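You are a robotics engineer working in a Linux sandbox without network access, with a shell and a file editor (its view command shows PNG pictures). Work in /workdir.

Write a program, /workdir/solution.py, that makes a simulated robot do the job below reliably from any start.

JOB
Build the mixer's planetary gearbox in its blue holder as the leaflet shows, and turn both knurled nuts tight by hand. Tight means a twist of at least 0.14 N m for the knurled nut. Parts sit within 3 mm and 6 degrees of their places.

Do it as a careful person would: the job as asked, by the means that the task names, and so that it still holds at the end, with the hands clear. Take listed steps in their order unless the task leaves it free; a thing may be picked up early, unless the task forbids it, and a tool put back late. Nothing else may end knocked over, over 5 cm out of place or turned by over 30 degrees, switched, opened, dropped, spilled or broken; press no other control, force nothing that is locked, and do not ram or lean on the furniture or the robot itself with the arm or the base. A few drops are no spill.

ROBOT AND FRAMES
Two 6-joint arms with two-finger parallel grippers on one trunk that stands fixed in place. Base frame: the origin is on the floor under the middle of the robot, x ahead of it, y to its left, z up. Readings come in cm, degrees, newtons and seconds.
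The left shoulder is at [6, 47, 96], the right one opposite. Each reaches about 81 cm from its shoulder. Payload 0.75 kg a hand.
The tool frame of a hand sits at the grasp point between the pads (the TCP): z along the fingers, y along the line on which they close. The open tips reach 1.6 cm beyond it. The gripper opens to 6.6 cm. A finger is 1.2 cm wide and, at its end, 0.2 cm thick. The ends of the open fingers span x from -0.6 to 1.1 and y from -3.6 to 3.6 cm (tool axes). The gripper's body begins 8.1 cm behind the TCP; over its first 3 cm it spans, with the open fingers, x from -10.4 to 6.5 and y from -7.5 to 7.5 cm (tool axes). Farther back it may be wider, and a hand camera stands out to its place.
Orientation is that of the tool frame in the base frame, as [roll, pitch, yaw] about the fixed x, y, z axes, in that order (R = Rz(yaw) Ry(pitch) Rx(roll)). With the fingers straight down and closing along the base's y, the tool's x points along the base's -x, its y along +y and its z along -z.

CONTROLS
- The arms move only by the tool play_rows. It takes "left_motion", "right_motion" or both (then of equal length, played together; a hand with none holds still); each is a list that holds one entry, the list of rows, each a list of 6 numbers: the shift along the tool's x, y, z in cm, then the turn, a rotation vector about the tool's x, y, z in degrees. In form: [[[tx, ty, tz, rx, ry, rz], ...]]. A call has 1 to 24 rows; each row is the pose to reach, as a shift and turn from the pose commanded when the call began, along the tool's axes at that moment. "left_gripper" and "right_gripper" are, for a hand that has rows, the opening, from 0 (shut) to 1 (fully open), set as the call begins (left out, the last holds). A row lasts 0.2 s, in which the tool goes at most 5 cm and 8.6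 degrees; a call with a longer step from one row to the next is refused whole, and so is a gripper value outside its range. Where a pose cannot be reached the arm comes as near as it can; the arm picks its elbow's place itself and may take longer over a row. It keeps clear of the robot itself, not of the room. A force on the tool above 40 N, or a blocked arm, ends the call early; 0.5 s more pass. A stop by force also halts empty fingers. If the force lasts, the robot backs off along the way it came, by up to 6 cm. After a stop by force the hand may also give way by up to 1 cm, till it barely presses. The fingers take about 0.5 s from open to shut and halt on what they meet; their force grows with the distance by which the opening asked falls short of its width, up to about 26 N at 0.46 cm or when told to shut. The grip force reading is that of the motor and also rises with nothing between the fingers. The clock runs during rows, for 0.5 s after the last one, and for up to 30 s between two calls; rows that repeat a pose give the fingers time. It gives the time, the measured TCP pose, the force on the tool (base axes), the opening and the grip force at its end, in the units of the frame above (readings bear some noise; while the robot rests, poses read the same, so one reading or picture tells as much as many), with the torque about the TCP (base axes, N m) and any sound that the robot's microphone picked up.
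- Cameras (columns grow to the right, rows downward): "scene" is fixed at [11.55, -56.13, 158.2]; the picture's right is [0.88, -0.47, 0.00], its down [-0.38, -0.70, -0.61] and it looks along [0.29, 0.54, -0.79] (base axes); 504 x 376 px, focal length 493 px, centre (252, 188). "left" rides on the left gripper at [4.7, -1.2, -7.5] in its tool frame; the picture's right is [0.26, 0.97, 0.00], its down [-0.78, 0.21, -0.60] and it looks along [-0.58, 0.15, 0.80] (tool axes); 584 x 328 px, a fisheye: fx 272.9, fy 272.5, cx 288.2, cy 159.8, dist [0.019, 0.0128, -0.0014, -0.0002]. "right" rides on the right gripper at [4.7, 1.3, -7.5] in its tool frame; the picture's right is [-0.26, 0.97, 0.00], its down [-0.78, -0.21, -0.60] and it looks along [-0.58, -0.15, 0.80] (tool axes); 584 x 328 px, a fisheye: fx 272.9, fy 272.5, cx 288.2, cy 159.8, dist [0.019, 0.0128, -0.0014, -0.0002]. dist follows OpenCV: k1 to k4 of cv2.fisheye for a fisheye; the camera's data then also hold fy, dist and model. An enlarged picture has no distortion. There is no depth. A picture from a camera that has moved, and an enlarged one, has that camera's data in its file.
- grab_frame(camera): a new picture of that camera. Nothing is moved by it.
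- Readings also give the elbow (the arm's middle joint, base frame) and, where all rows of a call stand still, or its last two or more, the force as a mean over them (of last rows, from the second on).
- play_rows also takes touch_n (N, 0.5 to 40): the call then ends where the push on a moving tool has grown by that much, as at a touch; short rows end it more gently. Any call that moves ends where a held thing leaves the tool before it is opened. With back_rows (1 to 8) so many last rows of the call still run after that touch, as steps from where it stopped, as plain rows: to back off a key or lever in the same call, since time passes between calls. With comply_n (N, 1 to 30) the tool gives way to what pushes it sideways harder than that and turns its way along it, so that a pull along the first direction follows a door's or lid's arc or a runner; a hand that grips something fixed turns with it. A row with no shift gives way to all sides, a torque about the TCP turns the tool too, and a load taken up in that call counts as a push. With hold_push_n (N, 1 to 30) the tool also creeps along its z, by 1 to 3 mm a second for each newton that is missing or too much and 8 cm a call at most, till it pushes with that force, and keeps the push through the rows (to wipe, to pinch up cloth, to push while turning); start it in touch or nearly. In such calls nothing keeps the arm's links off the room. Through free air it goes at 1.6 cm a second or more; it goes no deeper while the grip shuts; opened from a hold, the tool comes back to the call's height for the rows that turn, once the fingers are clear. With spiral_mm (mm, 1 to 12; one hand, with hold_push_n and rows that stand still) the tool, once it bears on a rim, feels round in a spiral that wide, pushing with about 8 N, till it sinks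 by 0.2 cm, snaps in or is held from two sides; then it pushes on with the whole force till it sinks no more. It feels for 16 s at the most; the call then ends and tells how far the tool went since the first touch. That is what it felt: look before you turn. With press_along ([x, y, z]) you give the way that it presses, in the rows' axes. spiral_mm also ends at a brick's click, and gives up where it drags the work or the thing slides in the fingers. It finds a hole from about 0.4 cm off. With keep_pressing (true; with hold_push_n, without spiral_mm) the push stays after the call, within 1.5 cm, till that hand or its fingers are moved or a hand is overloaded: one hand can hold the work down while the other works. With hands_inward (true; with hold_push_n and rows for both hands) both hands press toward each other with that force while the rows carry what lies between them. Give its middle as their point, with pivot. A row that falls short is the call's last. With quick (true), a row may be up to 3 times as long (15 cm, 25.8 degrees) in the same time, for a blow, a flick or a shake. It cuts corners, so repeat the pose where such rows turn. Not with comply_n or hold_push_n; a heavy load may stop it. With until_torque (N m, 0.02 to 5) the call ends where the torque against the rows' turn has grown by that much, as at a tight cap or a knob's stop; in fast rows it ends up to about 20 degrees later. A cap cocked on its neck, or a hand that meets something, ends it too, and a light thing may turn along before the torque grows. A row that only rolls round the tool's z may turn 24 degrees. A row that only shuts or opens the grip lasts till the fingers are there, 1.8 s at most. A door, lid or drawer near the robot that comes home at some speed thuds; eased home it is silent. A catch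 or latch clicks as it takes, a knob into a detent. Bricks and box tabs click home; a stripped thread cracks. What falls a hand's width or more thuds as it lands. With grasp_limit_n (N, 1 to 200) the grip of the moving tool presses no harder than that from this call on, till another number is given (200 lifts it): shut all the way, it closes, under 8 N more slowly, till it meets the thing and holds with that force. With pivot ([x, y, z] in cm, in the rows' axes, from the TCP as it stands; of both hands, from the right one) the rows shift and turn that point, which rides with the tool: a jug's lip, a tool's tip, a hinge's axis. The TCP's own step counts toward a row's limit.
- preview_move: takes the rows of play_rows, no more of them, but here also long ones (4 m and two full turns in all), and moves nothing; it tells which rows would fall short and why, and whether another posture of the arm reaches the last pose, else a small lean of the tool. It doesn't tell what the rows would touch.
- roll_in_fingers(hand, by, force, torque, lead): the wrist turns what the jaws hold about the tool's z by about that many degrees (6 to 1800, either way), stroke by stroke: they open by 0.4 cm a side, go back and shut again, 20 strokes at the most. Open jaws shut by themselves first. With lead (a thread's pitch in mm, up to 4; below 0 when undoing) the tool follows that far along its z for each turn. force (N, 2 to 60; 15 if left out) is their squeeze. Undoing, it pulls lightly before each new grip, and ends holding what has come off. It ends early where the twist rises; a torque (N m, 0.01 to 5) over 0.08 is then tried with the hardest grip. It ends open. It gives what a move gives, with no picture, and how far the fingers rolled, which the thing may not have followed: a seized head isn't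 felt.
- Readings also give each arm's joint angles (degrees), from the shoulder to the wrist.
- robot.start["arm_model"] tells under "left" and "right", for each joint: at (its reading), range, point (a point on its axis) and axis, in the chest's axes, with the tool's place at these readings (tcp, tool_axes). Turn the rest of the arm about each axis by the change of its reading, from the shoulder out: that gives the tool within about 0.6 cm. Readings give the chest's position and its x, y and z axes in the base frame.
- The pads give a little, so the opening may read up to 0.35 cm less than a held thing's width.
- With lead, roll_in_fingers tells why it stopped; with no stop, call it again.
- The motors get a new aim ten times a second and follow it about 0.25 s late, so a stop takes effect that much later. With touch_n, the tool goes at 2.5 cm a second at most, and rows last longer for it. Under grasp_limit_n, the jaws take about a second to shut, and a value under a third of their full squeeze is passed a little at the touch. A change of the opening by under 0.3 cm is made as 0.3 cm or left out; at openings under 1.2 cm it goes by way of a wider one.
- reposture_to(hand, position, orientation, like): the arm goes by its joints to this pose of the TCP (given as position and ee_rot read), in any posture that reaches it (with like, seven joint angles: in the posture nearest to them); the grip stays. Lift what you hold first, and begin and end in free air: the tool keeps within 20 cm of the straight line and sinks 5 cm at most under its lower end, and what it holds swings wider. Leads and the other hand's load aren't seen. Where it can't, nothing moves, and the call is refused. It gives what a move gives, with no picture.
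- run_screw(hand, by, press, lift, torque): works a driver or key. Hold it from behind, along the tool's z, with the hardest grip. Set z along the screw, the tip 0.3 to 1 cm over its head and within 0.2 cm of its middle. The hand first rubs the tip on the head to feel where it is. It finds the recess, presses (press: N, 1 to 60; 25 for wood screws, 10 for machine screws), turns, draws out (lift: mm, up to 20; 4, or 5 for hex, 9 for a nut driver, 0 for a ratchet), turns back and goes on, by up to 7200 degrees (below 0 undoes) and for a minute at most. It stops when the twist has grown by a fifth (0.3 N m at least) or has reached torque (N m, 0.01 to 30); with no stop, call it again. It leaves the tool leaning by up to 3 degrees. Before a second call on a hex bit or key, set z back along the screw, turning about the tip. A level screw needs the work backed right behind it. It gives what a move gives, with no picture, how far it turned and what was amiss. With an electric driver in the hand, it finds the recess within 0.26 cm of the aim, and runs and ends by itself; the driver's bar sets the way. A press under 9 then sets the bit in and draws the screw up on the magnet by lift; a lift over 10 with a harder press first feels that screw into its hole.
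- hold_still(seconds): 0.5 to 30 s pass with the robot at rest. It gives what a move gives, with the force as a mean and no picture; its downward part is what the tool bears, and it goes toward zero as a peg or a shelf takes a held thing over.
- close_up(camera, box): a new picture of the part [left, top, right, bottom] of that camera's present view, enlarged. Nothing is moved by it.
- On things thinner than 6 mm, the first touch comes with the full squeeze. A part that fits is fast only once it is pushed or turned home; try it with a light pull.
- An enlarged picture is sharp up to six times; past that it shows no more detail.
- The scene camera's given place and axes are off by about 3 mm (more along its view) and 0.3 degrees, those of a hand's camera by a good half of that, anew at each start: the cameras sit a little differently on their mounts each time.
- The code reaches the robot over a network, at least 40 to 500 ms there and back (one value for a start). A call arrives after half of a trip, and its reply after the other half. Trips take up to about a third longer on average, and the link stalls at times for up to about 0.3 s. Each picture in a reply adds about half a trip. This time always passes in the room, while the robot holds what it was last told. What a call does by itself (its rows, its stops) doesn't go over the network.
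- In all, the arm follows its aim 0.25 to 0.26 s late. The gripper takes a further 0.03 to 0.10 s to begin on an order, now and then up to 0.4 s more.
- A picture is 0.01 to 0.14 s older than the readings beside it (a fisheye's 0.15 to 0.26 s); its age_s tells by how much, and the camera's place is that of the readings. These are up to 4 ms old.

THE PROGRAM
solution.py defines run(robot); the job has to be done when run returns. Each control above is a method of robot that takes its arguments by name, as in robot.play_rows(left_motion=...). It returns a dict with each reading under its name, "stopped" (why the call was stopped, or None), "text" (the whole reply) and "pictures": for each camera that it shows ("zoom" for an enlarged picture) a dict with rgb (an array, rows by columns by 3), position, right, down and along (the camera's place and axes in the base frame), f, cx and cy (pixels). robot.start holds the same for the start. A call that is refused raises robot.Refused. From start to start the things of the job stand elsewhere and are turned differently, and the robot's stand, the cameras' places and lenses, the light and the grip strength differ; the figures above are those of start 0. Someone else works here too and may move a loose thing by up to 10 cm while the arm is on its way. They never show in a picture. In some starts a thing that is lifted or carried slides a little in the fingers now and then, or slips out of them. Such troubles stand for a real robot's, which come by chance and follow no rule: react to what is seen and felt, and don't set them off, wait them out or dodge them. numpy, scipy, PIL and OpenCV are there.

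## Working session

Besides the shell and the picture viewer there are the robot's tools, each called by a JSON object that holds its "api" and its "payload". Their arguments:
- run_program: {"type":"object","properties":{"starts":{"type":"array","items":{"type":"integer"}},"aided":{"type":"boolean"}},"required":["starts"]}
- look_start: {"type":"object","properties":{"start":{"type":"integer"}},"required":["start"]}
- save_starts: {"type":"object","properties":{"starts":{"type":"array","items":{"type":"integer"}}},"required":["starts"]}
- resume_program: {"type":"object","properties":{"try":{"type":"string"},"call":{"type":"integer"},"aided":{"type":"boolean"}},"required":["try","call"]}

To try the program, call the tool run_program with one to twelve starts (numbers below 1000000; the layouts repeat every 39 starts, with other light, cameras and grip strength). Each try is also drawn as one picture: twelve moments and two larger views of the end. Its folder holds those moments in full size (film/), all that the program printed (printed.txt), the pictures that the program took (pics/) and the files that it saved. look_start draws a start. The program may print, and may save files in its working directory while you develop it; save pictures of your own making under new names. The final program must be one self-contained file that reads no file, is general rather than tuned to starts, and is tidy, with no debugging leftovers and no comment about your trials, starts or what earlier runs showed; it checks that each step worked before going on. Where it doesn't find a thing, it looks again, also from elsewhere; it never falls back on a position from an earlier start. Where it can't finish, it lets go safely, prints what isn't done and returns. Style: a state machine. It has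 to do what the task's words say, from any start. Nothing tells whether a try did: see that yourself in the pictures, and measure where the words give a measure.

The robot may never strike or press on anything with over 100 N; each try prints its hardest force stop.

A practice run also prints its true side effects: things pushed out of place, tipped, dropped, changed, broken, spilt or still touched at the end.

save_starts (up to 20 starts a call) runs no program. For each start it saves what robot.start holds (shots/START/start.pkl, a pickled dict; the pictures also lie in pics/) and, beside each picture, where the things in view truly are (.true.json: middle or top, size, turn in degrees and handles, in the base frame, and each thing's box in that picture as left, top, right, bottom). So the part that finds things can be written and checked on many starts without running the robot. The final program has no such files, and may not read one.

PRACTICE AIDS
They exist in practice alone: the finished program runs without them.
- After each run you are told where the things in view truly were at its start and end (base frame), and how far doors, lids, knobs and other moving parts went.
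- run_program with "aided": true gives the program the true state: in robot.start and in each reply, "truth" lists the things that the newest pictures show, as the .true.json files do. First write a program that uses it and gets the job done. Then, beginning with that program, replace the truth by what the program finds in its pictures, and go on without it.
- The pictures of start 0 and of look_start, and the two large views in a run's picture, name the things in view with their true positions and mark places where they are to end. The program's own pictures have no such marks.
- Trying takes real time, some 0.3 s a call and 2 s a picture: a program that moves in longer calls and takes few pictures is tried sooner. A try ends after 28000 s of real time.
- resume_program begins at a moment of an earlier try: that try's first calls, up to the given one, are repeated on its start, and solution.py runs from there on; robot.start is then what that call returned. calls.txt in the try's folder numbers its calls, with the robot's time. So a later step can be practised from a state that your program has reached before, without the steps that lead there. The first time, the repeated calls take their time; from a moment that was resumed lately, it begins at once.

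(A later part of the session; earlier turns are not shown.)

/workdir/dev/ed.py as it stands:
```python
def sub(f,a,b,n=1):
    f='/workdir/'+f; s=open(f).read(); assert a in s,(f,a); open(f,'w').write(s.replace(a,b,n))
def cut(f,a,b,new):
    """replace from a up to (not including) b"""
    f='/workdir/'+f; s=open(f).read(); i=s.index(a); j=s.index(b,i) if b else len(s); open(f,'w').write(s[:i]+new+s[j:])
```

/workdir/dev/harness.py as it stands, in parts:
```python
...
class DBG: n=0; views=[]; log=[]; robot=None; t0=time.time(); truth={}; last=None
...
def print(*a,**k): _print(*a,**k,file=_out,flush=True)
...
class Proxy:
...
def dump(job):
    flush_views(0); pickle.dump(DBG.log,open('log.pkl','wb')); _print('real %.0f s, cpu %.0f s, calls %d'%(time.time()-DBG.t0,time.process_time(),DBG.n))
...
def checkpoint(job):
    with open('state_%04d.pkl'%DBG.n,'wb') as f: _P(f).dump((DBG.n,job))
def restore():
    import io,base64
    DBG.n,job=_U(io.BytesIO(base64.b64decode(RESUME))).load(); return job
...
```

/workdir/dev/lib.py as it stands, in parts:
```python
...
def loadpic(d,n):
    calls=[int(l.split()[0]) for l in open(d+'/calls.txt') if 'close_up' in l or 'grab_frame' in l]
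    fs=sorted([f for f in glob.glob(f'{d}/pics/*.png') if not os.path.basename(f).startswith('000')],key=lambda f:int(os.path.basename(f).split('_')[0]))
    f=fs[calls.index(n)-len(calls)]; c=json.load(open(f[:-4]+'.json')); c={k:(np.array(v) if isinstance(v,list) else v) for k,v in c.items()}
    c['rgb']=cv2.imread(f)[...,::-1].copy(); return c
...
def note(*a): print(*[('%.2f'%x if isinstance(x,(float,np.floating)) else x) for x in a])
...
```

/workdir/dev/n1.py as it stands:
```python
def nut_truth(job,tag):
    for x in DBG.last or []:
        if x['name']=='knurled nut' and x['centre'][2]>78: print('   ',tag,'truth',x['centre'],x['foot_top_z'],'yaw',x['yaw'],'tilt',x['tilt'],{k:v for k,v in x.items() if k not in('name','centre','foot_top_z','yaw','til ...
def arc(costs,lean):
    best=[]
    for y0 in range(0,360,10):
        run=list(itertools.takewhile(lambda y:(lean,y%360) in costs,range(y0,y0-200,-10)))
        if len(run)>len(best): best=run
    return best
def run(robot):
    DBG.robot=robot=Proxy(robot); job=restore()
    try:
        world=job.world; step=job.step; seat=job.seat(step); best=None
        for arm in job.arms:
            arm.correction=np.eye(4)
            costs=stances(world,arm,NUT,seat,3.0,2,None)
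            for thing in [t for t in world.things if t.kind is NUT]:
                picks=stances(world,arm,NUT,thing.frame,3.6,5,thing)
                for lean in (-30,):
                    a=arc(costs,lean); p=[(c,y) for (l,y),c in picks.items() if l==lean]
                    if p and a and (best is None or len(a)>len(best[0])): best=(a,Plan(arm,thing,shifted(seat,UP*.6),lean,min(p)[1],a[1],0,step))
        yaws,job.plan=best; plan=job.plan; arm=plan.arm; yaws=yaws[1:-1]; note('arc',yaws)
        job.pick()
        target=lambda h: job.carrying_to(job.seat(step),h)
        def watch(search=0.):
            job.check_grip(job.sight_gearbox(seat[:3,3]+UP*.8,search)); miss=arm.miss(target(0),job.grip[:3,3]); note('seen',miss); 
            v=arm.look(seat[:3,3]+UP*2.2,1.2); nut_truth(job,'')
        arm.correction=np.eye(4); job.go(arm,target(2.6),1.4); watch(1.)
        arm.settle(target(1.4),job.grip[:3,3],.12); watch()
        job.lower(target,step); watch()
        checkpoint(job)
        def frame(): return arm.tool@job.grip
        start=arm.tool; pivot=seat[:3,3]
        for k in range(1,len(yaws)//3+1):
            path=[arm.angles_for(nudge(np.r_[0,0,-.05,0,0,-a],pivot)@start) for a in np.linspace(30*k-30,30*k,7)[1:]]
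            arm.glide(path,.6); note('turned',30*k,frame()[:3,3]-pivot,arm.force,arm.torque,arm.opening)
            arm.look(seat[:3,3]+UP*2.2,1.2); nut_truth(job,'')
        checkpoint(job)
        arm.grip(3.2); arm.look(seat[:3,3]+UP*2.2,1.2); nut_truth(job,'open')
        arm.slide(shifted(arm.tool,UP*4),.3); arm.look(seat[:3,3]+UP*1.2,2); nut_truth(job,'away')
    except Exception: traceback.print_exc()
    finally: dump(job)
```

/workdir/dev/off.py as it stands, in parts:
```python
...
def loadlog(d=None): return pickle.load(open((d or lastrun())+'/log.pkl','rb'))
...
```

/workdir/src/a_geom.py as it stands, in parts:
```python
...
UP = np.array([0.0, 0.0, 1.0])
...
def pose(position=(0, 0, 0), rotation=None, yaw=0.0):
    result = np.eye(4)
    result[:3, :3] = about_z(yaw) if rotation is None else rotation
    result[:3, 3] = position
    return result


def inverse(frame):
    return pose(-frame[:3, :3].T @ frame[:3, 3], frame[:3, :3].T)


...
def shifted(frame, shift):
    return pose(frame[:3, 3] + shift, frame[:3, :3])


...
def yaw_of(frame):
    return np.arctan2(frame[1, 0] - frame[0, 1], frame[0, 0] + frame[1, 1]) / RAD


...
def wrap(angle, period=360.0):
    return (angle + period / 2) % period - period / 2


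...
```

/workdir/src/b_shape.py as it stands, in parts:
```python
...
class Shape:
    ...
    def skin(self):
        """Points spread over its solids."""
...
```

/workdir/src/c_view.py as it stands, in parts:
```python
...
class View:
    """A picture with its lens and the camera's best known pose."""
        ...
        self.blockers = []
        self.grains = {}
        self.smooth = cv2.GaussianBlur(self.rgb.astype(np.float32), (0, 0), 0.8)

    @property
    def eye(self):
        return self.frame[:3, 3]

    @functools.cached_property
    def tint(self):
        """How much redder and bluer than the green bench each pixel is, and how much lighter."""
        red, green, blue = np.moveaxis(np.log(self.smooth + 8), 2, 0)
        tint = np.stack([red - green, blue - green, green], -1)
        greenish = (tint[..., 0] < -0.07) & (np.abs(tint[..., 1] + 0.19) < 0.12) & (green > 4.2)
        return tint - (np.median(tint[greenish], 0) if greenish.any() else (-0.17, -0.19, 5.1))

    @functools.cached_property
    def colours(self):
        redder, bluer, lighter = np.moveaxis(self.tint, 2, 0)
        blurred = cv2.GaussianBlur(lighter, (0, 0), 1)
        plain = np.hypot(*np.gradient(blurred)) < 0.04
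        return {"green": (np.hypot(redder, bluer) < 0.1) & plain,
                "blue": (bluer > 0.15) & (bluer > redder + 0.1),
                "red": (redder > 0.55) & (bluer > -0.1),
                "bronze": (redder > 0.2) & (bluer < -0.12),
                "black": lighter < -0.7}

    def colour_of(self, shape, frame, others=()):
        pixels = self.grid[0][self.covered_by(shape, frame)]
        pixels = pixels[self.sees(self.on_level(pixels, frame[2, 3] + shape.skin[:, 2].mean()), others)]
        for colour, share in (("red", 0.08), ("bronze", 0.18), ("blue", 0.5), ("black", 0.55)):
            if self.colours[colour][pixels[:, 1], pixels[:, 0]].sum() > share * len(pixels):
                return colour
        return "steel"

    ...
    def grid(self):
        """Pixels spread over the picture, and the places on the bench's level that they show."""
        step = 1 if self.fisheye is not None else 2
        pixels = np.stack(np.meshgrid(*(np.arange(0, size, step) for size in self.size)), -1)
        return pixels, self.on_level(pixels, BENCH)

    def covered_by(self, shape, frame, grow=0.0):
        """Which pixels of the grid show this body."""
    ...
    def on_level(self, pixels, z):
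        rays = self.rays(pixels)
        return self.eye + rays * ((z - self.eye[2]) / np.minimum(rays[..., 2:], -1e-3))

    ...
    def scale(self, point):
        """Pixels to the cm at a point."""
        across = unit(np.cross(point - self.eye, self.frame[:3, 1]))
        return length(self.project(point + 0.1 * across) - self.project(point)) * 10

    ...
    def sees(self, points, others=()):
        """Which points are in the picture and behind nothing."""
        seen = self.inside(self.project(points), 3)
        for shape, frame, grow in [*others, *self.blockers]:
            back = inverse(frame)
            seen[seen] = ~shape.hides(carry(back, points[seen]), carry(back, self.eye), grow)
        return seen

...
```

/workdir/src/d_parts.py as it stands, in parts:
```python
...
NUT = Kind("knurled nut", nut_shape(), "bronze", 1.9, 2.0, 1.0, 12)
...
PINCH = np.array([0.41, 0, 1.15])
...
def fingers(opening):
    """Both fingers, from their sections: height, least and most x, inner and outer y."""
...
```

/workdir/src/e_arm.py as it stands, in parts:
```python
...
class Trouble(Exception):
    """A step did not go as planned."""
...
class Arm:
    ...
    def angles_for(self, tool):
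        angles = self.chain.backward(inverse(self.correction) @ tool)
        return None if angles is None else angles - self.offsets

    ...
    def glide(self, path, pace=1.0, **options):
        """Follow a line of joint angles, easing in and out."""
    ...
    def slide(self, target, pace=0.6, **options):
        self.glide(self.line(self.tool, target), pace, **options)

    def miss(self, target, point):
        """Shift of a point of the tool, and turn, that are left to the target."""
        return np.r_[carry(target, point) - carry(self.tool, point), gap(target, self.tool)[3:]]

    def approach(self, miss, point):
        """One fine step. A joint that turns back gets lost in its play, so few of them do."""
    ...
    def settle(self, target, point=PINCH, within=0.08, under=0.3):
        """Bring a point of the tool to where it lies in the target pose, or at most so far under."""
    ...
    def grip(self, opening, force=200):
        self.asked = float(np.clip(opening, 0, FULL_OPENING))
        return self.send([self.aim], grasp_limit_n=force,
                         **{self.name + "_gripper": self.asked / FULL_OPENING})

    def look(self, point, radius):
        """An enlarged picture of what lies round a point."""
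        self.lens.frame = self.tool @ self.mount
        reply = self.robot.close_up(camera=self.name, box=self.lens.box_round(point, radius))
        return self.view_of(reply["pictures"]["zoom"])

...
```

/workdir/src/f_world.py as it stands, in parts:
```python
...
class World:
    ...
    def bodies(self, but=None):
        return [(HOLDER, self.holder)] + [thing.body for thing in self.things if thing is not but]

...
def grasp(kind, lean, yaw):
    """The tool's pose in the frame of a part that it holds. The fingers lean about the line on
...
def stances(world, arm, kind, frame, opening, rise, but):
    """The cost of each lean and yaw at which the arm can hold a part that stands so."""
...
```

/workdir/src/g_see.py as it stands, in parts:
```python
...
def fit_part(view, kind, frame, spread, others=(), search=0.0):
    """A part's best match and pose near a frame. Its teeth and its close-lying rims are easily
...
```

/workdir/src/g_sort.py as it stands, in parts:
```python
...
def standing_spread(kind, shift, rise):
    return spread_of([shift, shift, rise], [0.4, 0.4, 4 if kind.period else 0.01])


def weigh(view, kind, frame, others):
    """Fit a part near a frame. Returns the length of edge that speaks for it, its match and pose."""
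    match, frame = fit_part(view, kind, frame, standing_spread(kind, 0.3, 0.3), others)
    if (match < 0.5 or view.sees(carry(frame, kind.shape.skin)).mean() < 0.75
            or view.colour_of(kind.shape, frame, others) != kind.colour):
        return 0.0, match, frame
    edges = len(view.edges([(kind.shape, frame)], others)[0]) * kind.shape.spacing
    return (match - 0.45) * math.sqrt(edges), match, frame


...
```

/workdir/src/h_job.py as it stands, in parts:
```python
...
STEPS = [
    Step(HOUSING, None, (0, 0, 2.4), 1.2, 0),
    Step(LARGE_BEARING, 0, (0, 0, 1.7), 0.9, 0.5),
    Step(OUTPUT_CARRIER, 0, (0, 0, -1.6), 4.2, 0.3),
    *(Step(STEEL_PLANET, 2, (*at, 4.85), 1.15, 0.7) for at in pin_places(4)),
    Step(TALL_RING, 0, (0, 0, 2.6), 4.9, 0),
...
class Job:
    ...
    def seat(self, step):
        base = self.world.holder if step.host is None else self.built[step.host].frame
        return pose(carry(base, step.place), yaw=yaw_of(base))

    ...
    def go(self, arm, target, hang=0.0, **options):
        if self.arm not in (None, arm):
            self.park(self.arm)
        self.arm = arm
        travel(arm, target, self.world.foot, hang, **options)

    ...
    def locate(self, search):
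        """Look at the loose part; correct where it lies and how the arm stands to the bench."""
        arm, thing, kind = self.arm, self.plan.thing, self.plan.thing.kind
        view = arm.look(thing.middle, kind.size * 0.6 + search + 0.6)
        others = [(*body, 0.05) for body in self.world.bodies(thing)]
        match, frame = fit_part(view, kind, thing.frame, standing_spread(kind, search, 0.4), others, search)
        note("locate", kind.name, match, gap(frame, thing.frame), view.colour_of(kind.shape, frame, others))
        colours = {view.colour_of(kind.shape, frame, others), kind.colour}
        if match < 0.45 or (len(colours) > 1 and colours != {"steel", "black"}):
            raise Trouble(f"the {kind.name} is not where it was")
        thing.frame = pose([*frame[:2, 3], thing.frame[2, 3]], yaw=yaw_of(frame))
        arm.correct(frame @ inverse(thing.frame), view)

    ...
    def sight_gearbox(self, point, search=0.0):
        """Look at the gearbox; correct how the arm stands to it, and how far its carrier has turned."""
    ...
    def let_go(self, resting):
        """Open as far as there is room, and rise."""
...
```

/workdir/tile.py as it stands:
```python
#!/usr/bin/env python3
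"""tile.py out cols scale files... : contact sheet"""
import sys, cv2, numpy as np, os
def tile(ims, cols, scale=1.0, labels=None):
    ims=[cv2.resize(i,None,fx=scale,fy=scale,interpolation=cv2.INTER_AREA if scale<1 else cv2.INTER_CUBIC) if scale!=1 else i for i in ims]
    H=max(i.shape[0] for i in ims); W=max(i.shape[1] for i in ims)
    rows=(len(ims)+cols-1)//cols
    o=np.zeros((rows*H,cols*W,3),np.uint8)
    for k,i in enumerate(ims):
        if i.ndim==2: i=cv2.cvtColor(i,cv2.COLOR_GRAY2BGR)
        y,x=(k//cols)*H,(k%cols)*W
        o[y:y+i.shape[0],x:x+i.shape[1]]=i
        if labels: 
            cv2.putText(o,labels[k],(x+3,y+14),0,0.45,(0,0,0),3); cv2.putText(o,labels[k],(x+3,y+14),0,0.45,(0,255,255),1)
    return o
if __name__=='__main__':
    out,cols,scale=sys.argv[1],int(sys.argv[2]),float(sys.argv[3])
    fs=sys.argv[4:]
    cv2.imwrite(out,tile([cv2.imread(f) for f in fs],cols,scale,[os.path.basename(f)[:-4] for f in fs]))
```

{"api": "resume_program", "payload": {"try": "026_start1", "call": 970, "aided": true}}

```text
start 1: the program ran to its end; ended at 1319 s after 2 calls; force stops 0; side effects: none; picture: runs/028_start1/film.png
truly, at the start (base frame, cm): gearbox housing middle [35.1, 2.9, 77.8], turned -102.0 degrees; large ball bearing middle [44.6, 24.8, 74.4], turned -134.0 degrees; output carrier middle [37.1, -40.6, 77.0], turned 153.0 degrees; black planet carrier middle [48.2, -28.5, 77.3], turned -90.0 degrees; motor pinion middle [51.2, -4.5, 75.9], turned 167.0 degrees; steel planet gear middle [29.9, -7.4, 74.6], turned -117.0 degrees; steel planet gear middle [36.7, -24.3, 74.6], turned 77.0 degrees; steel planet gear middle [39.8, -32.7, 74.6], turned -87.0 degrees; steel planet gear middle [26.6, -16.4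, 74.6], turned -68.0 degrees; bronze planet gear middle [36.6, -7.6, 74.5], turned 61.0 degrees; bronze planet gear middle [34.7, -11.9, 74.5], turned -2.0 degrees; bronze planet gear middle [43.7, -13.8, 74.5], turned 20.0 degrees; tall black ring gear middle [32.6, 23.1, 75.0], turned -164.0 degrees; short bronze ring gear middle [40.2, 13.6, 74.7], turned -173.0 degrees; gearbox end cover middle [53.7, 24.8, 74.8], turned 125.0 degrees; small ball bearing middle [58.0, -35.4, 74.4], turned 52.0 degrees
truly, at the end (base frame, cm): gearbox housing middle [45.1, -4.5, 80.2], turned -90.0 degrees; motor pinion middle [45.1, -4.5, 83.3], turned -61.0 degrees; tall black ring gear middle [45.1, -4.5, 80.0], turned -90.0 degrees; short bronze ring gear middle [45.1, -4.5, 81.7], turned 90.0 degrees; gearbox end cover middle [45.1, -4.4, 83.3], turned 90.0 degrees; small ball bearing middle [45.1, -4.4, 83.7], turned 135.0 degrees; knurled nut middle [47.6, -14.9, 74.9], turned -88.0 degrees; knurled nut middle [42.4, -25.0, 74.9], turned 1.0 degrees; shaft rack middle [48.2, -27.6, 75.3], turned -90.0 degrees; motor cylinder middle [42.1, -52.5, 76.0], turned -90.0 degrees; hammer nose barrel middle [36.6, 55.0, 80.4], turned -90.0 degrees; bronze end plate middle [50.9, -52.5, 74.6], turned -90.0 degrees; mixer gearbox leaflet middle [64.5, -3.5, 87.3], turned -89.0 degrees; orange ring middle [25.6, 43.5, 74.7], turned -90.0 degrees; cracked buffer ring middle [36.6, 43.5, 74.7], turned -90.0 degrees; yellow scrap tray middle [47.1, 43.0, 75.5], turned -90.0 degrees
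Traceback (most recent call last):
  File "solution.py", line 1961, in run
    job.pick()
    ~~~~~~~~^^
  File "solution.py", line 1652, in pick
    self.locate(1.7)
    ~~~~~~~~~~~^^^^^
  File "solution.py", line 1634, in locate
    raise Trouble(f"the {kind.name} is not where it was")
<run_path>.Trouble: the knurled nut is not where it was
real 7 s, cpu 2 s, calls 972
```

```bash
cd /workdir; cat runs/028_start1/notes.txt; python3 - <<'E'
exec(open('/workdir/dev/lib.py').read())
d='runs/028_start1'
for l in [l for l in loadlog(d) if 'fit' in l]:
    T=l['bodies'][0][1]; print('%.2f'%l['match'],T[:3,3],(l['motion']@T)[:3,3],yaw_of(l['motion']@T))
v=View(loadpic(d,972),l['frame']); print(v.colour_of(NUT.shape,l['motion']@T), v.scale(T[:3,3]))
E
```

```text
970: arc [30, 20, 10, 0, -10]
970: == knurled nut right -30 110 30 0
972: locate knurled nut 0.66 [ 0.08  0.12  0.07 -0.12 -0.18  4.01] steel
0.49 [ 42.99 -24.69  74.  ] [ 43.06 -24.57  74.06] -0.005120669327899413
0.67 [ 42.99 -24.69  74.  ] [ 43.06 -24.58  74.07] 4.005998878203417
0.44 [ 42.99 -24.69  74.  ] [ 43.13 -24.56  73.35] 7.997326917305349
0.66 [ 43.09 -24.57  73.74] [ 43.07 -24.58  74.06] 4.00487679813287
0.66 [ 43.06 -24.58  74.07] [ 43.06 -24.58  74.07] 4.005522909965397
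0.66 [ 43.03 -24.58  74.4 ] [ 43.06 -24.58  74.07] 4.004992774484498
steel 75.55395344518413
```

```bash
cd /workdir; cat > /tmp/col.py <<'E'
exec(open('/workdir/dev/lib.py').read())
import re
res=collections.defaultdict(list)
def feats(v,k,T):
    px=v.grid[0][v.covered_by(k.shape,T)]; px=px[v.sees(v.on_level(px,T[2,3]+k.shape.skin[:,2].mean()))]
    c={n:m[px[:,1],px[:,0]] for n,m in v.colours.items()}; sm=v.smooth[px[:,1],px[:,0]]; t=v.tint[px[:,1],px[:,0]]
    glare=(t[:,2]>.2)&~c['bronze']
    return c['bronze'].mean(),c['bronze'].sum()/max(1,(~glare).sum()),c['black'].mean(),c['red'].mean(),np.median(t[:,2])
names={k.name:n for n,k in globals().items() if isinstance(k,Kind)}
for d in sorted(glob.glob('runs/02[3468]_start*')):
    loc={int(m[1]):m[2] for m in re.finditer(r'(\d+): locate (\D+) 0\.[5-9]',open(d+'/notes.txt').read())}
    fits={}
    for l in loadlog(d):
        if 'fit' in l and l['fit'] in loc and loc[l['fit']] in names and l['bodies'][0][0]==names[loc[l['fit']]]: fits[l['fit']]=l
    for n,l in fits.items():
        k=globals()[names[loc[n]]]
        try: v=View(loadpic(d,n),l['frame'])
        except Exception: continue
        v.blockers=[(fingers(s),f,g) for s,f,g in l['others'] if isinstance(s,float)]
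        res[k.name].append(feats(v,k,l['motion']@l['bodies'][0][1]))
for k,r in res.items():
    r=np.array(r); print('%-24s'%k,len(r),*['%s %.2f..%.2f'%(n,c.min(),c.max()) for n,c in zip(('br','br/ng','blk','red','light'),r.T)])
E
python3 /tmp/col.py
```

```text
housing                  24 br 0.00..0.00 br/ng 0.00..0.00 blk 0.00..0.03 red 0.00..0.00 light -0.01..0.45
large bearing            50 br 0.00..0.01 br/ng 0.00..0.01 blk 0.00..0.42 red 0.35..0.52 light -0.65..-0.26
output carrier           24 br 0.00..0.00 br/ng 0.00..0.00 blk 0.00..0.06 red 0.00..0.00 light -0.30..0.54
steel planet             98 br 0.00..0.00 br/ng 0.00..0.01 blk 0.02..0.48 red 0.00..0.00 light -0.69..0.85
tall black ring gear     19 br 0.00..0.00 br/ng 0.00..0.00 blk 0.79..0.95 red 0.00..0.00 light -1.24..-0.86
black planet carrier     28 br 0.00..0.00 br/ng 0.00..0.00 blk 0.11..0.73 red 0.00..0.00 light -0.81..-0.55
bronze planet            27 br 0.71..0.97 br/ng 0.93..0.97 blk 0.03..0.22 red 0.00..0.00 light -0.45..0.37
short bronze ring gear   10 br 0.87..0.95 br/ng 0.87..0.95 blk 0.10..0.37 red 0.00..0.00 light -0.46..-0.03
motor pinion             13 br 0.00..0.00 br/ng 0.00..0.00 blk 0.03..0.34 red 0.00..0.00 light -0.46..-0.09
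end cover                6 br 0.00..0.00 br/ng 0.00..0.00 blk 0.01..0.01 red 0.00..0.00 light 0.15..0.37
small bearing            9 br 0.00..0.00 br/ng 0.00..0.00 blk 0.00..0.27 red 0.49..0.54 light -0.58..-0.27
knurled nut              1 br 0.17..0.17 br/ng 0.91..0.91 blk 0.09..0.09 red 0.00..0.00 light 0.38..0.38
```

```bash
cd /workdir; python3 - <<'E'
exec(open('/workdir/dev/ed.py').read())
cut('src/c_view.py','    def colour_of(','    @functools.cached_property\n    def grid','''    def colours_of(self, shape, frame, others=()):
        """The colours that a body may have, going by its pixels."""
        pixels = self.grid[0][self.covered_by(shape, frame)]
        level = frame[2, 3] + shape.skin[:, 2].mean()
        x, y = pixels[self.sees(self.on_level(pixels, level), others)].T
        lighter = self.tint[y, x, 2]
        glaring = (lighter > 0.2) & ~self.colours["bronze"][y, x]
        for colour, least in (("red", 0.08 * len(x)), ("bronze", 0.25 * (~glaring).sum() + 3),
                              ("blue", 0.5 * len(x) - 1)):
            if self.colours[colour][y, x].sum() > least:
                return [colour]
        return ["black"] * bool(np.median(lighter) < -0.45) + ["steel"] * bool(np.median(lighter) > -0.8)

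''')
sub('src/g_sort.py','or view.colour_of(kind.shape, frame, others) != kind.colour):','or kind.colour not in view.colours_of(kind.shape, frame, others)):')
sub('src/h_job.py',', view.colour_of(kind.shape, frame, others))',')')
cut('src/h_job.py','        colours = {view.colour_of','            raise Trouble(f"the {kind.name} is not where','        if match < 0.45 or kind.colour not in view.colours_of(kind.shape, frame, others):\n')
sub('src/c_view.py','"black": lighter < -0.7}','"black": lighter < -0.5}')
E
R=026_start1:970 ./mk harness n1
```

```text
(no output)
```

{"api": "resume_program", "payload": {"try": "026_start1", "call": 970, "aided": true}}

```text
start 1: the program ran to its end; ended at 1372 s after 53 calls; force stops 0; side effects: none; picture: runs/029_start1/film.png
truly, at the start (base frame, cm): gearbox housing middle [35.1, 2.9, 77.8], turned -102.0 degrees; large ball bearing middle [44.6, 24.8, 74.4], turned -134.0 degrees; output carrier middle [37.1, -40.6, 77.0], turned 153.0 degrees; black planet carrier middle [48.2, -28.5, 77.3], turned -90.0 degrees; motor pinion middle [51.2, -4.5, 75.9], turned 167.0 degrees; steel planet gear middle [29.9, -7.4, 74.6], turned -117.0 degrees; steel planet gear middle [36.7, -24.3, 74.6], turned 77.0 degrees; steel planet gear middle [39.8, -32.7, 74.6], turned -87.0 degrees; steel planet gear middle [26.6, -16.4, 74.6], turned -68.0 degrees; bronze planet gear middle [36.6, -7.6, 74.5], turned 61.0 degrees; bronze planet gear middle [34.7, -11.9, 74.5], turned -2.0 degrees; bronze planet gear middle [43.7, -13.8, 74.5], turned 20.0 degrees; tall black ring gear middle [32.6, 23.1, 75.0], turned -164.0 degrees; short bronze ring gear middle [40.2, 13.6, 74.7], turned -173.0 degrees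; gearbox end cover middle [53.7, 24.8, 74.8], turned 125.0 degrees; small ball bearing middle [58.0, -35.4, 74.4], turned 52.0 degrees
truly, at the end (base frame, cm): gearbox housing middle [45.1, -4.5, 80.2], turned -91.0 degrees; motor pinion middle [45.0, -4.4, 83.3], turned -62.0 degrees; tall black ring gear middle [45.1, -4.5, 80.0], turned -91.0 degrees; short bronze ring gear middle [45.1, -4.5, 81.7], turned 89.0 degrees; gearbox end cover middle [45.1, -4.4, 83.3], turned 89.0 degrees; small ball bearing middle [45.1, -4.4, 83.7], turned 134.0 degrees; knurled nut middle [47.6, -14.9, 74.9], turned -88.0 degrees; knurled nut middle [45.1, -1.1, 84.7], turned 73.0 degrees; mixer gearbox leaflet middle [64.5, -3.5, 87.3], turned -89.0 degrees; hammer nose barrel middle [36.6, 55.0, 80.4], turned -90.0 degrees; orange ring middle [25.6, 43.5, 74.7], turned -90.0 degrees; cracked buffer ring middle [36.6, 43.5, 74.7], turned -90.0 degrees; shaft rack middle [48.2, -27.6, 75.3], turned -90.0 degrees; yellow scrap tray middle [47.1, 43.0, 75.5], turned -90.0 degrees; grey grip sleeve middle [36.6, 67.0, 76.5], turned -90.0 degrees; bronze stop ring middle [25.6, 66.5, 74.4], turned -90.0 degrees
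real 151 s, cpu 3 s, calls 1023
```

```bash
cd /workdir; cut -c1-600 runs/029_start1/notes.txt
```

```text
970: arc [30, 20, 10, 0, -10]
970: == knurled nut right -30 110 30 0
972: locate knurled nut 0.66 [ 0.08  0.1   0.04 -0.15 -0.17  4.  ]
975: locate knurled nut 0.51 [-0.02  0.07  0.03 -0.03  0.06 -0.  ]
981: opening 1.85 [-0.07 -0.   -0.09 -0.14  0.07 -0.52]
984: grip 0.48 [-0.   -0.02  0.02  0.02  0.04  0.11]
986: gearbox 0.84 130 [ 0.14  0.15  0.04  0.29 -0.44  0.06]
986: grip 0.49 [-0.   -0.    0.   -0.01  0.01  0.01]
986: seen [ 0.38  0.05 -2.22  0.74 -1.01 -0.07]
     truth [44.7, -1.1, 86.2] [85.2, 87.2] yaw 102.0 tilt 1 {}
993: gearbox 0.82 130 [-0.02 -0.09  0.03 -0.08 -0.03 -0.1 ]
993: grip 0.48 [-0.   -0.   -0.   -0.01  0.03  0.02]
993: seen [-0.11 -0.28 -1.46  0.21 -0.96 -0.19]
     truth [45.2, -0.8, 85.4] [84.4, 86.4] yaw 103.0 tilt 1 {}
1014: down 0.65/0.30/0 0.51/0.09/1 0.24/0.05/1 0.15/0.06/-1 -0.08/0.10/0 -0.08/0.10/0 -0.08/0.10/0 -0.09/0.05/3 -0.09/0.05/1 -0.11/0.06/3 -0.11/0.05/4 -0.11/0.05/4 -0.12/0.11/4 -0.12/0.12/4 -0.12/0.13/4 -0.12/0.12/4 -0.13/0.12/5 -0.11/0.04/2 -0.12/0.02/4 -0.13/0.08/6 -0.14/0.07/4 left 0.06
1016: gearbox 0.84 130 [ 0.02  0.12 -0.04 -0.55  0.12  0.03]
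1016: grip 0.54 [-0.01 -0.    0.    0.02  0.   -0.13]
1016: seen [ 0.02 -0.01 -0.72  0.92 -1.75  0.18]
     truth [45.1, -1.0, 84.7] [83.7, 85.6] yaw 103.0 tilt 1 {}
1018: turned 30 [ 0.06 -0.14  0.74] [-7.1 -9.8  2.3] [ 0.14 -0.08  0.11] 1.85
     truth [45.2, -1.0, 84.7] [83.7, 85.6] yaw 73.0 tilt 1 {}
    open truth [45.1, -1.1, 84.7] [83.7, 85.6] yaw 73.0 tilt 0 {}
    away truth [45.1, -1.1, 84.7] [83.7, 85.6] yaw 73.0 tilt 0 {}
```

```bash
cd /workdir; cut -d: -f1 <(ls runs/029_start1/state*); python3 - <<'E'
s=open('/workdir/dev/n1.py').read()
open('/workdir/dev/n0.py','w').write(s[:s.index('def run(')])
open('/workdir/dev/n2.py','w').write('''
def run(robot):
    DBG.robot=robot=Proxy(robot); job=restore()
    try:
        world=job.world; step=job.step; seat=job.seat(step); best=None; nut=job.plan.thing
        job.let_go(shifted(seat,UP*.62)); nut.fitted=True; job.built.append(nut)
        for arm in job.arms:
            arm.correction=np.eye(4)
            costs=stances(world,arm,NUT,seat,3.2,3,nut)
            for lean in (-35,-30,-25,25,30,35):
                a=arc(costs,lean)[:14]; note(arm.name,lean,len(a))
                if best is None or len(a)>len(best[0]): best=(a,arm,lean)
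        yaws,arm,lean=best; first,last=yaws[0]-5,yaws[-1]+5; note(arm.name,lean,first,last)
        nut.frame=pose(nut.frame[:3,3],yaw=yaw_of(seat)); base=yaw_of(seat)
        tool=lambda yaw,h=0.: shifted(pose(nut.frame[:3,3],yaw=base)@grasp(NUT,lean,yaw),UP*(h+.1))
        job.go(arm,tool(first,3)); job.sight_gearbox(seat[:3,3]+UP,1.)
        arm.grip(3.4); arm.slide(tool(first,.5),.3)
        def sweep(a,b,pace,**k): arm.glide([arm.angles_for(tool(y)) for y in np.linspace(a,b,16)[1:]],pace,**k)
        def measure():
            view=arm.look(nut.middle,2.6); others=[(*b,.02) for b in world.bodies(nut)]
            m,f=fit_part(view,NUT,nut.frame,standing_spread(NUT,.15,.3),others,.3); note('nut',m,f[:3,3]-seat[:3,3]); arm.look(nut.middle+UP*.9,1); nut_truth(job,'')
        for k in range(34):
            if k%4==0:
                job.sight_gearbox(seat[:3,3]+UP); measure()
            n=DBG.n; m0=arm.miss(tool(first),PINCH); arm.settle(tool(first),within=.2,under=.2); n=DBG.n-n
            arm.grip(0,10); o=arm.opening; t0=arm.torque[2]; m1=arm.miss(tool(first),PINCH)
            sweep(first,last,1.); note('stroke',k,m0[:3],n,m1[:3],o,'end',arm.miss(tool(last),PINCH)[[0,1,2,5]],'F',arm.force,'T',t0,arm.torque[2],arm.opening)
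            arm.grip(3.4); sweep(last,first,1.)
            nut.frame[2,3]=max(seat[2,3],nut.frame[2,3]-.08*(first-last)/360)
            if k%4==3: checkpoint(job)
        measure(); checkpoint(job)
    except Exception: traceback.print_exc()
    finally: dump(job)
''')
E
R=029_start1:1019 ./mk harness n0 n2
```

```text
runs/029_start1/state_1017.pkl
runs/029_start1/state_1019.pkl
```

{"api": "resume_program", "payload": {"try": "029_start1", "call": 1019, "aided": true}}

```text
start 1: the program ran to its end; ended at 1762 s after 175 calls; force stops 0; side effects: gb nut is still touched; picture: runs/030_start1/film.png
truly, at the start (base frame, cm): gearbox housing middle [35.1, 2.9, 77.8], turned -102.0 degrees; large ball bearing middle [44.6, 24.8, 74.4], turned -134.0 degrees; output carrier middle [37.1, -40.6, 77.0], turned 153.0 degrees; black planet carrier middle [48.2, -28.5, 77.3], turned -90.0 degrees; motor pinion middle [51.2, -4.5, 75.9], turned 167.0 degrees; steel planet gear middle [29.9, -7.4, 74.6], turned -117.0 degrees; steel planet gear middle [36.7, -24.3, 74.6], turned 77.0 degrees; steel planet gear middle [39.8, -32.7, 74.6], turned -87.0 degrees; steel planet gear middle [26.6, -16.4, 74.6], turned -68.0 degrees; bronze planet gear middle [36.6, -7.6, 74.5], turned 61.0 degrees; bronze planet gear middle [34.7, -11.9, 74.5], turned -2.0 degrees; bronze planet gear middle [43.7, -13.8, 74.5], turned 20.0 degrees; tall black ring gear middle [32.6, 23.1, 75.0], turned -164.0 degrees; short bronze ring gear middle [40.2, 13.6, 74.7], turned -173.0 degrees; gearbox end cover middle [53.7, 24.8, 74.8], turned 125.0 degrees; small ball bearing middle [58.0, -35.4, 74.4], turned 52.0 degrees
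truly, at the end (base frame, cm): gearbox housing middle [44.9, -4.1, 80.4], turned -91.0 degrees; motor pinion middle [44.8, -3.6, 83.5], turned -62.0 degrees; tall black ring gear middle [45.0, -4.1, 80.2], turned -91.0 degrees; short bronze ring gear middle [44.9, -3.9, 82.0], turned 89.0 degrees; gearbox end cover middle [44.8, -3.6, 83.5], turned 89.0 degrees; small ball bearing middle [44.8, -3.5, 83.9], turned 134.0 degrees; knurled nut middle [47.6, -14.9, 74.9], turned -88.0 degrees; knurled nut middle [44.8, -0.2, 84.0], turned 78.0 degrees; mixer gearbox leaflet middle [64.5, -3.5, 87.3], turned -89.0 degrees; shaft rack middle [48.2, -27.6, 75.3], turned -90.0 degrees; black end plate middle [33.1, -53.0, 74.6], turned -90.0 degrees; motor cylinder middle [42.1, -52.5, 76.0], turned -90.0 degrees; bronze end plate middle [50.9, -52.5, 74.6], turned -90.0 degrees
Traceback (most recent call last):
  File "solution.py", line 1978, in run
    sweep(first,last,1.); note('stroke',k,m0[:3],n,m1[:3],o,'end',arm.miss(tool(last),PINCH)[[0,1,2,5]],'F',arm.force,'T',t0,arm.torque[2],arm.opening)
    ~~~~~^^^^^^^^^^^^^^^
  File "solution.py", line 1969, in sweep
    def sweep(a,b,pace,**k): arm.glide([arm.angles_for(tool(y)) for y in np.linspace(a,b,16)[1:]],pace,**k)
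                             ~~~~~~~~~^^^^^^^^^^^^^^^^^^^^^^^^^^^^^^^^^^^^^^^^^^^^^^^^^^^^^^^^^^^^^^^^^^^^^
  File "solution.py", line 835, in glide
    self.follow(np.stack([np.interp(times, marks, joint) for joint in path.T], 1), **options)
    ~~~~~~~~~~~^^^^^^^^^^^^^^^^^^^^^^^^^^^^^^^^^^^^^^^^^^^^^^^^^^^^^^^^^^^^^^^^^^^^^^^^^^^^^^
  File "solution.py", line 821, in follow
    self.drive(aims, **options)
    ~~~~~~~~~~^^^^^^^^^^^^^^^^^
  File "solution.py", line 1920, in _d
    try: return _drive(s,path,**k)
                ~~~~~~^^^^^^^^^^^^
  File "solution.py", line 809, in drive
    raise Trouble(stopped)
<run_path>.Trouble: stopped in row 13 (left hand): the held thing left the tool; the commanded pose is now the measured one
real 780 s, cpu 6 s, calls 1194
```

```bash
cd /workdir; cut -c1-250 runs/030_start1/notes.txt
```

```text
1023: left -35 7
1023: left -30 7
1023: left -25 7
1023: left 25 13
1023: left 30 14
1023: left 35 14
1023: right -35 7
1023: right -30 7
1023: right -25 7
1023: right 25 14
1023: right 30 14
1023: right 35 14
1023: left 30 185 65
1028: gearbox 0.62 779 [-0.13 -0.1  -0.01  0.46 -1.15 -0.81]
1031: gearbox 0.60 1111 [-0.02  0.07 -0.09  0.05 -0.18  0.05]
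1032: nut 0.59 [-0.03 -0.04  0.71]
     truth [45.1, -1.1, 84.7] [83.7, 85.6] yaw 73.0 tilt 0 {}
1036: stroke 0 [-0.04  0.14 -0.66] 1 [ 0.15 -0.02 -0.05] 1.93 end [-0.34 -0.2  -0.07 -0.77] F [-8.9  9.   2.3] T 0.00 0.10 1.93
1040: stroke 1 [ 0.15 -0.    0.05] 0 [0.03 0.01 0.18] 1.96 end [-0.28 -0.3   0.1  -0.8 ] F [-8.3  8.1  0.6] T 0.10 0.12 1.93
1044: stroke 2 [0.13 0.07 0.01] 0 [ 0.08  0.03 -0.04] 1.93 end [-0.38 -0.24 -0.04 -0.79] F [-9.2  8.7  0.9] T 0.02 0.06 1.93
1049: stroke 3 [0.23 0.11 0.12] 1 [ 0.03  0.07 -0.04] 1.93 end [-0.33 -0.19 -0.06 -0.73] F [-4.6  5.5  1.2] T -0.12 0.02 1.93
1052: gearbox 0.63 1165 [ 0.1  -0.01 -0.02 -0.25  0.98  0.17]
1053: nut 0.65 [-0.04 -0.06  0.6 ]
     truth [45.2, -1.1, 84.6] [83.6, 85.5] yaw -36.0 tilt 0 {}
1058: stroke 4 [0.36 0.16 0.06] 2 [0.01 0.01 0.09] 1.93 end [-0.19 -0.08  0.05 -0.23] F [-10.6  10.4   0.7] T 0.08 0.10 1.93
1064: stroke 5 [ 0.15  0.26 -0.08] 2 [ 0.11 -0.03  0.17] 1.93 end [-0.2  -0.2   0.11 -0.45] F [-8.9  7.9 -0.3] T 0.10 0.12 1.93
1069: stroke 6 [ 0.27  0.16 -0.1 ] 1 [-0.02 -0.04 -0.02] 1.93 end [-0.13 -0.05 -0.06 -0.41] F [-9.1  8.9  0.3] T -0.10 0.08 1.93
1075: stroke 7 [ 0.26  0.04 -0.05] 2 [-0.14 -0.03  0.  ] 1.93 end [-0.1   0.03 -0.05 -0.3 ] F [-9.2  9.  -0.4] T 0.04 0.13 1.93
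1078: gearbox 0.63 1139 [-0.05 -0.    0.07 -0.04  0.08  0.1 ]
1079: nut 0.63 [-0.02 -0.02  0.43]
     truth [45.2, -1.0, 84.5] [83.5, 85.4] yaw -147.0 tilt 0 {}
1082: stroke 8 [0.13 0.09 0.1 ] 0 [-0.06  0.02  0.13] 1.89 end [-0.17 -0.08  0.1  -0.52] F [-6.   6.5 -0.1] T -0.06 0.09 1.93
1086: stroke 9 [ 0.1   0.07 -0.08] 0 [ 0.08 -0.   -0.03] 1.93 end [-0.2  -0.08 -0.09  0.  ] F [-6.8  5.7  0.4] T -0.09 0.00 1.93
1090: stroke 10 [ 0.14  0.07 -0.  ] 0 [-0.07  0.02  0.04] 1.93 end [-0.24 -0.11  0.01 -0.46] F [-7.5  7.3 -0.4] T 0.09 0.09 1.93
1094: stroke 11 [ 0.19  0.05 -0.01] 0 [0.12 0.   0.05] 1.93 end [-0.24 -0.19 -0.   -0.41] F [-11.4  10.1   1.1] T -0.05 0.13 1.93
1097: gearbox 0.63 1140 [ 0.07  0.04 -0.   -0.22  0.2  -0.34]
1098: nut 0.66 [-0.06 -0.04  0.33]
     truth [45.2, -1.1, 84.4] [83.4, 85.3] yaw 114.0 tilt 0 {}
1102: stroke 12 [ 0.35  0.29 -0.03] 1 [0.01 0.02 0.03] 1.93 end [-0.09 -0.06 -0.03 -0.57] F [-8.9  8.3  1.3] T 0.03 0.07 1.89
1107: stroke 13 [0.22 0.1  0.07] 1 [-0.01  0.04  0.05] 1.93 end [-0.12 -0.06 -0.01  0.02] F [-9.5  8.7 -0.6] T 0.13 0.11 1.93
1113: stroke 14 [-0.01  0.03 -0.11] 2 [-0.03  0.05  0.09] 1.93 end [-0.11 -0.06  0.11 -0.31] F [-8.8  8.1 -0.2] T 0.13 0.14 1.93
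1118: stroke 15 [ 0.06 -0.01 -0.11] 1 [0.03 0.02 0.02] 1.89 end [-0.15 -0.05 -0.02 -0.62] F [-7.7  9.1 -0.2] T 0.09 0.12 1.93
1121: gearbox 0.63 1129 [ 0.01  0.    0.02 -0.01 -0.01 -0.24]
1122: nut 0.61 [-0.05 -0.05  0.22]
     truth [45.2, -1.1, 84.3] [83.3, 85.2] yaw 4.0 tilt 0 {}
1125: stroke 16 [ 0.14  0.13 -0.06] 0 [ 0.08  0.08 -0.06] 1.93 end [-0.06 -0.06 -0.11 -0.29] F [-9.   8.   0.9] T -0.14 0.09 1.93
1129: stroke 17 [ 0.08  0.11 -0.02] 0 [-0.1   0.05 -0.  ] 1.89 end [-0.09  0.07 -0.06 -0.23] F [-11.8  10.1   2. ] T -0.11 0.07 1.89
1133: stroke 18 [ 0.06  0.07 -0.06] 0 [-0.03  0.06  0.02] 1.96 end [-0.28 -0.31  0.   -0.29] F [-10.5  10.6   0.3] T 0.11 0.08 1.89
1137: stroke 19 [ 0.09  0.17 -0.09] 0 [0.03 0.05 0.01] 1.93 end [-0.13  0.03 -0.04 -0.5 ] F [-9.1  8.2  0. ] T 0.13 0.14 1.89
1140: gearbox 0.64 1104 [ 0.07 -0.    0.05 -0.16  0.3  -1.54]
1141: nut 0.60 [-0.12 -0.08  0.12]
     truth [45.2, -1.1, 84.2] [83.2, 85.1] yaw 83.0 tilt 0 {}
1162: stroke 20 [0.23 0.04 0.01] 18 [ 0.1  -0.02  0.09] 1.93 end [-0.07  0.03  0.   -0.26] F [-8.8  8.9  0.4] T -0.04 0.19 1.89
1167: stroke 21 [ 0.09 -0.02 -0.18] 1 [ 0.05  0.02 -0.07] 1.93 end [-0.01  0.15 -0.09 -0.07] F [-9.3  7.8 -0.2] T 0.13 0.15 1.89
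1171: stroke 22 [0.14 0.02 0.02] 0 [0.1  0.03 0.02] 1.93 end [-0.09 -0.08 -0.03 -0.89] F [-8.9  8.7 -0.5] T -0.08 0.14 1.93
1175: stroke 23 [0.04 0.01 0.08] 0 [0.03 0.01 0.13] 1.93 end [-0.05  0.07  0.   -0.46] F [-9.7  9.1 -0.5] T 0.12 0.17 1.93
1178: gearbox 0.61 1110 [ 0.08  0.03 -0.01  0.17 -0.16 -1.25]
1179: nut 0.64 [-0.16 -0.07  0.11]
     truth [45.2, -1.1, 84.2] [83.2, 85.1] yaw 77.0 tilt 0 {}
1194: !! play_rows ['stopped in row 13 (left hand): the held thing left the tool; the commanded pose is now the measured one']
```

```bash
cd /workdir; python3 - <<'E'
exec(open('/workdir/dev/lib.py').read())
for l in loadlog('runs/030_start1'):
    if 'n' in l and 'name' in l and l['n']>=1174:
        r=l['r']; a=l['args']
        if l['name']=='play_rows': print(l['n'],len(a['left_motion'][0]),a.get('left_gripper'),r['left_position'],r['left_ee_rot'],r['left_wrist_force'],r['left_opening'],r['left_finger_force'])
E
ls runs/030_start1/film; python3 tile.py v/a.png 2 0.8 runs/030_start1/dbg_117{8,9}.jpg && echo ok
```

```text
1174 1 0.0 [44.51, -2.31, 86.14] [-179.5, 32.3, -179.8] [-1.9, 2.2, 1.0] 1.93 8.6
1175 23 None [44.93, -1.77, 85.5] [177.9, 28.4, 61.9] [-9.7, 9.1, -0.5] 1.93 8.5
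1176 1 0.5151515151515151 [44.91, -1.88, 85.61] [177.6, 28.7, 61.0] [-5.0, 3.6, 1.1] 3.43 0.1
1177 23 None [44.39, -2.38, 86.38] [-179.4, 32.3, 179.7] [-6.6, 10.8, 0.1] 3.43 0.0
1181 2 None [44.52, -2.35, 86.39] [-179.7, 32.7, 179.7] [-1.3, 2.7, 1.8] 3.43 0.0
1182 2 None [44.55, -2.4, 86.39] [-179.6, 32.8, 179.8] [0.0, 0.2, 1.9] 3.43 0.1
1183 2 None [44.64, -2.29, 86.19] [179.9, 33.1, 179.5] [-1.1, 1.3, 1.8] 3.43 0.1
1184 2 None [44.64, -2.28, 86.17] [179.9, 33.1, 179.5] [0.4, 0.1, 2.2] 3.43 0.2
1185 2 None [44.63, -2.28, 86.15] [179.9, 33.1, 179.5] [-1.9, 4.7, 0.8] 3.43 0.0
1186 2 None [44.61, -2.25, 86.15] [179.9, 33.0, 179.6] [-1.1, 2.7, 1.5] 3.43 0.0
1187 2 None [44.51, -2.21, 86.12] [179.6, 32.9, 179.5] [-4.7, 9.1, 0.3] 3.43 0.0
1188 2 None [44.51, -2.24, 86.15] [179.7, 32.9, 179.6] [-4.4, 9.7, 0.1] 3.43 0.2
1189 2 None [44.57, -2.26, 86.24] [179.8, 33.1, 179.8] [-5.0, 8.2, -0.3] 3.43 0.0
1190 2 None [44.58, -2.28, 86.25] [179.8, 33.1, 179.8] [-3.9, 7.3, -0.1] 3.43 0.2
1191 2 None [44.59, -2.29, 86.25] [179.8, 33.2, 179.8] [-3.7, 7.1, 0.5] 3.43 0.1
1192 2 None [44.62, -2.33, 86.33] [180.0, 33.2, 179.9] [-5.3, 8.8, 0.3] 3.43 0.1
1193 1 0.0 [44.76, -2.32, 86.44] [179.9, 33.1, -180.0] [-0.9, 0.1, 4.5] 1.93 8.1
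1194 23 None [44.85, -2.08, 86.57] [176.9, 32.4, 121.0] [-1.6, 1.2, 2.5] 0.0 2.1
00_1313s.png
01_1387s.png
02_1387s.png
03_1462s.png
04_1462s.png
05_1541s.png
06_1541s.png
07_1625s.png
08_1625s.png
09_1713s.png
10_1713s.png
11_1762s.png
ok
```

View /workdir/runs/030_start1/film.png

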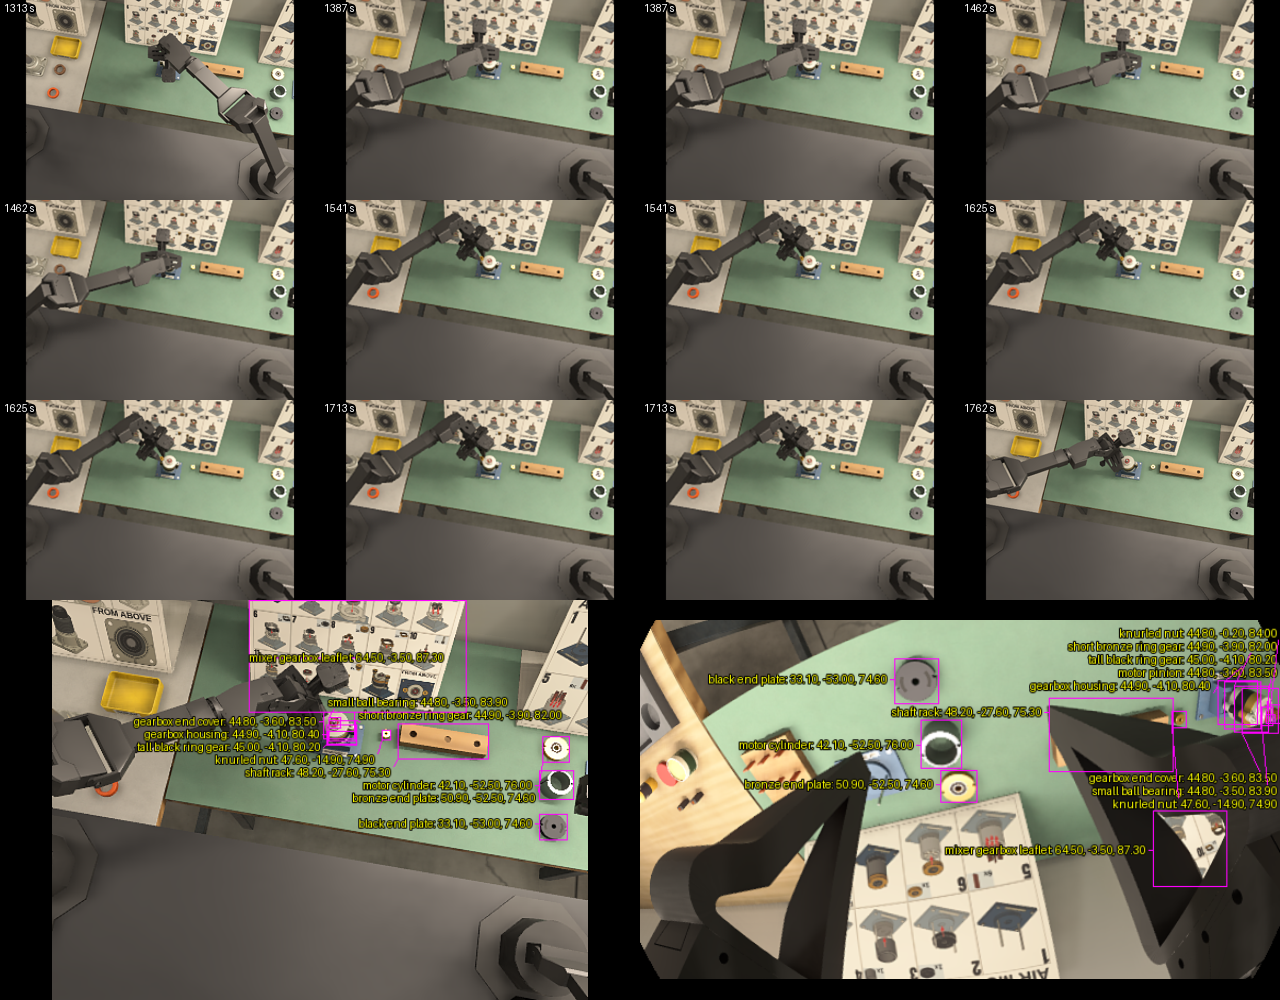

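```bash
cd /workdir; ls runs/030_start1/state*; cat > dev/n3.py <<'E'
def run(robot):
    DBG.robot=robot=Proxy(robot); job=restore()
    try:
        world=job.world; seat=job.seat(STEPS[16]); nut=job.built[-1]; arm=job.arm; lean,first,last=30,185,65; base=yaw_of(seat)
        tool=lambda yaw,h=0.: shifted(pose(seat[:3,3],yaw=base)@grasp(NUT,lean,yaw),UP*(h+.15))
        def sweep(a,b,pace,h=0,**k):
            try: arm.glide([arm.angles_for(tool(y,h)) for y in np.linspace(a,b,16)[1:]],pace,**k)
            except Trouble as t: return str(t)
        def now(): return a0+wrap(yaw_of(arm.tool@inverse(tool(0)))-a0)
        a0=125
        def truth():
            arm.look(nut.middle+UP*.9,1); nut_truth(job,''); 
            for x in DBG.last:
                if x['name']=='gearbox end cover': print('      cover',x['centre'],x['yaw'],x['tilt'])
        job.sight_gearbox(seat[:3,3]+UP); stops=0
        for k in range(9):
            arm.approach(arm.miss(tool(first),PINCH),PINCH)
            arm.grip(0); t0=arm.torque[2]; m1=arm.miss(tool(first),PINCH)
            s=sweep(first,last,1.,until_torque=.08); y=now(); note('stroke',k,m1[:3],arm.opening,'at',y,arm.miss(tool(y),PINCH)[:3],'T',t0,arm.torque[2],s)
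            truth(); arm.grip(3.3); sweep(y,first,1.)
            stops+=s is not None and y>first-40
            if stops>1: break
        checkpoint(job)
        sweep(first,140,1.); job.sight_gearbox(seat[:3,3]+UP); note('heading',base+140)
        for limit in (.15,.2,.3,5):
            arm.settle(tool(140),within=.2,under=.2); arm.grip(0); t0=arm.torque[2]
            s=sweep(140,115,.3,until_torque=limit); y=now(); note('tight',limit,arm.opening,'at',y,arm.miss(tool(y),PINCH)[:3],'T',t0,arm.torque[2],s)
            truth(); arm.grip(3.3); sweep(y,140,.6); truth()
        arm.slide(shifted(arm.tool,UP*5),.3); truth()
    except Exception: traceback.print_exc()
    finally: dump(job)
E
R=030_start1:1120 ./mk harness n0 n3
```

```text
runs/030_start1/state_1051.pkl
runs/030_start1/state_1077.pkl
runs/030_start1/state_1096.pkl
runs/030_start1/state_1120.pkl
runs/030_start1/state_1139.pkl
runs/030_start1/state_1177.pkl
```

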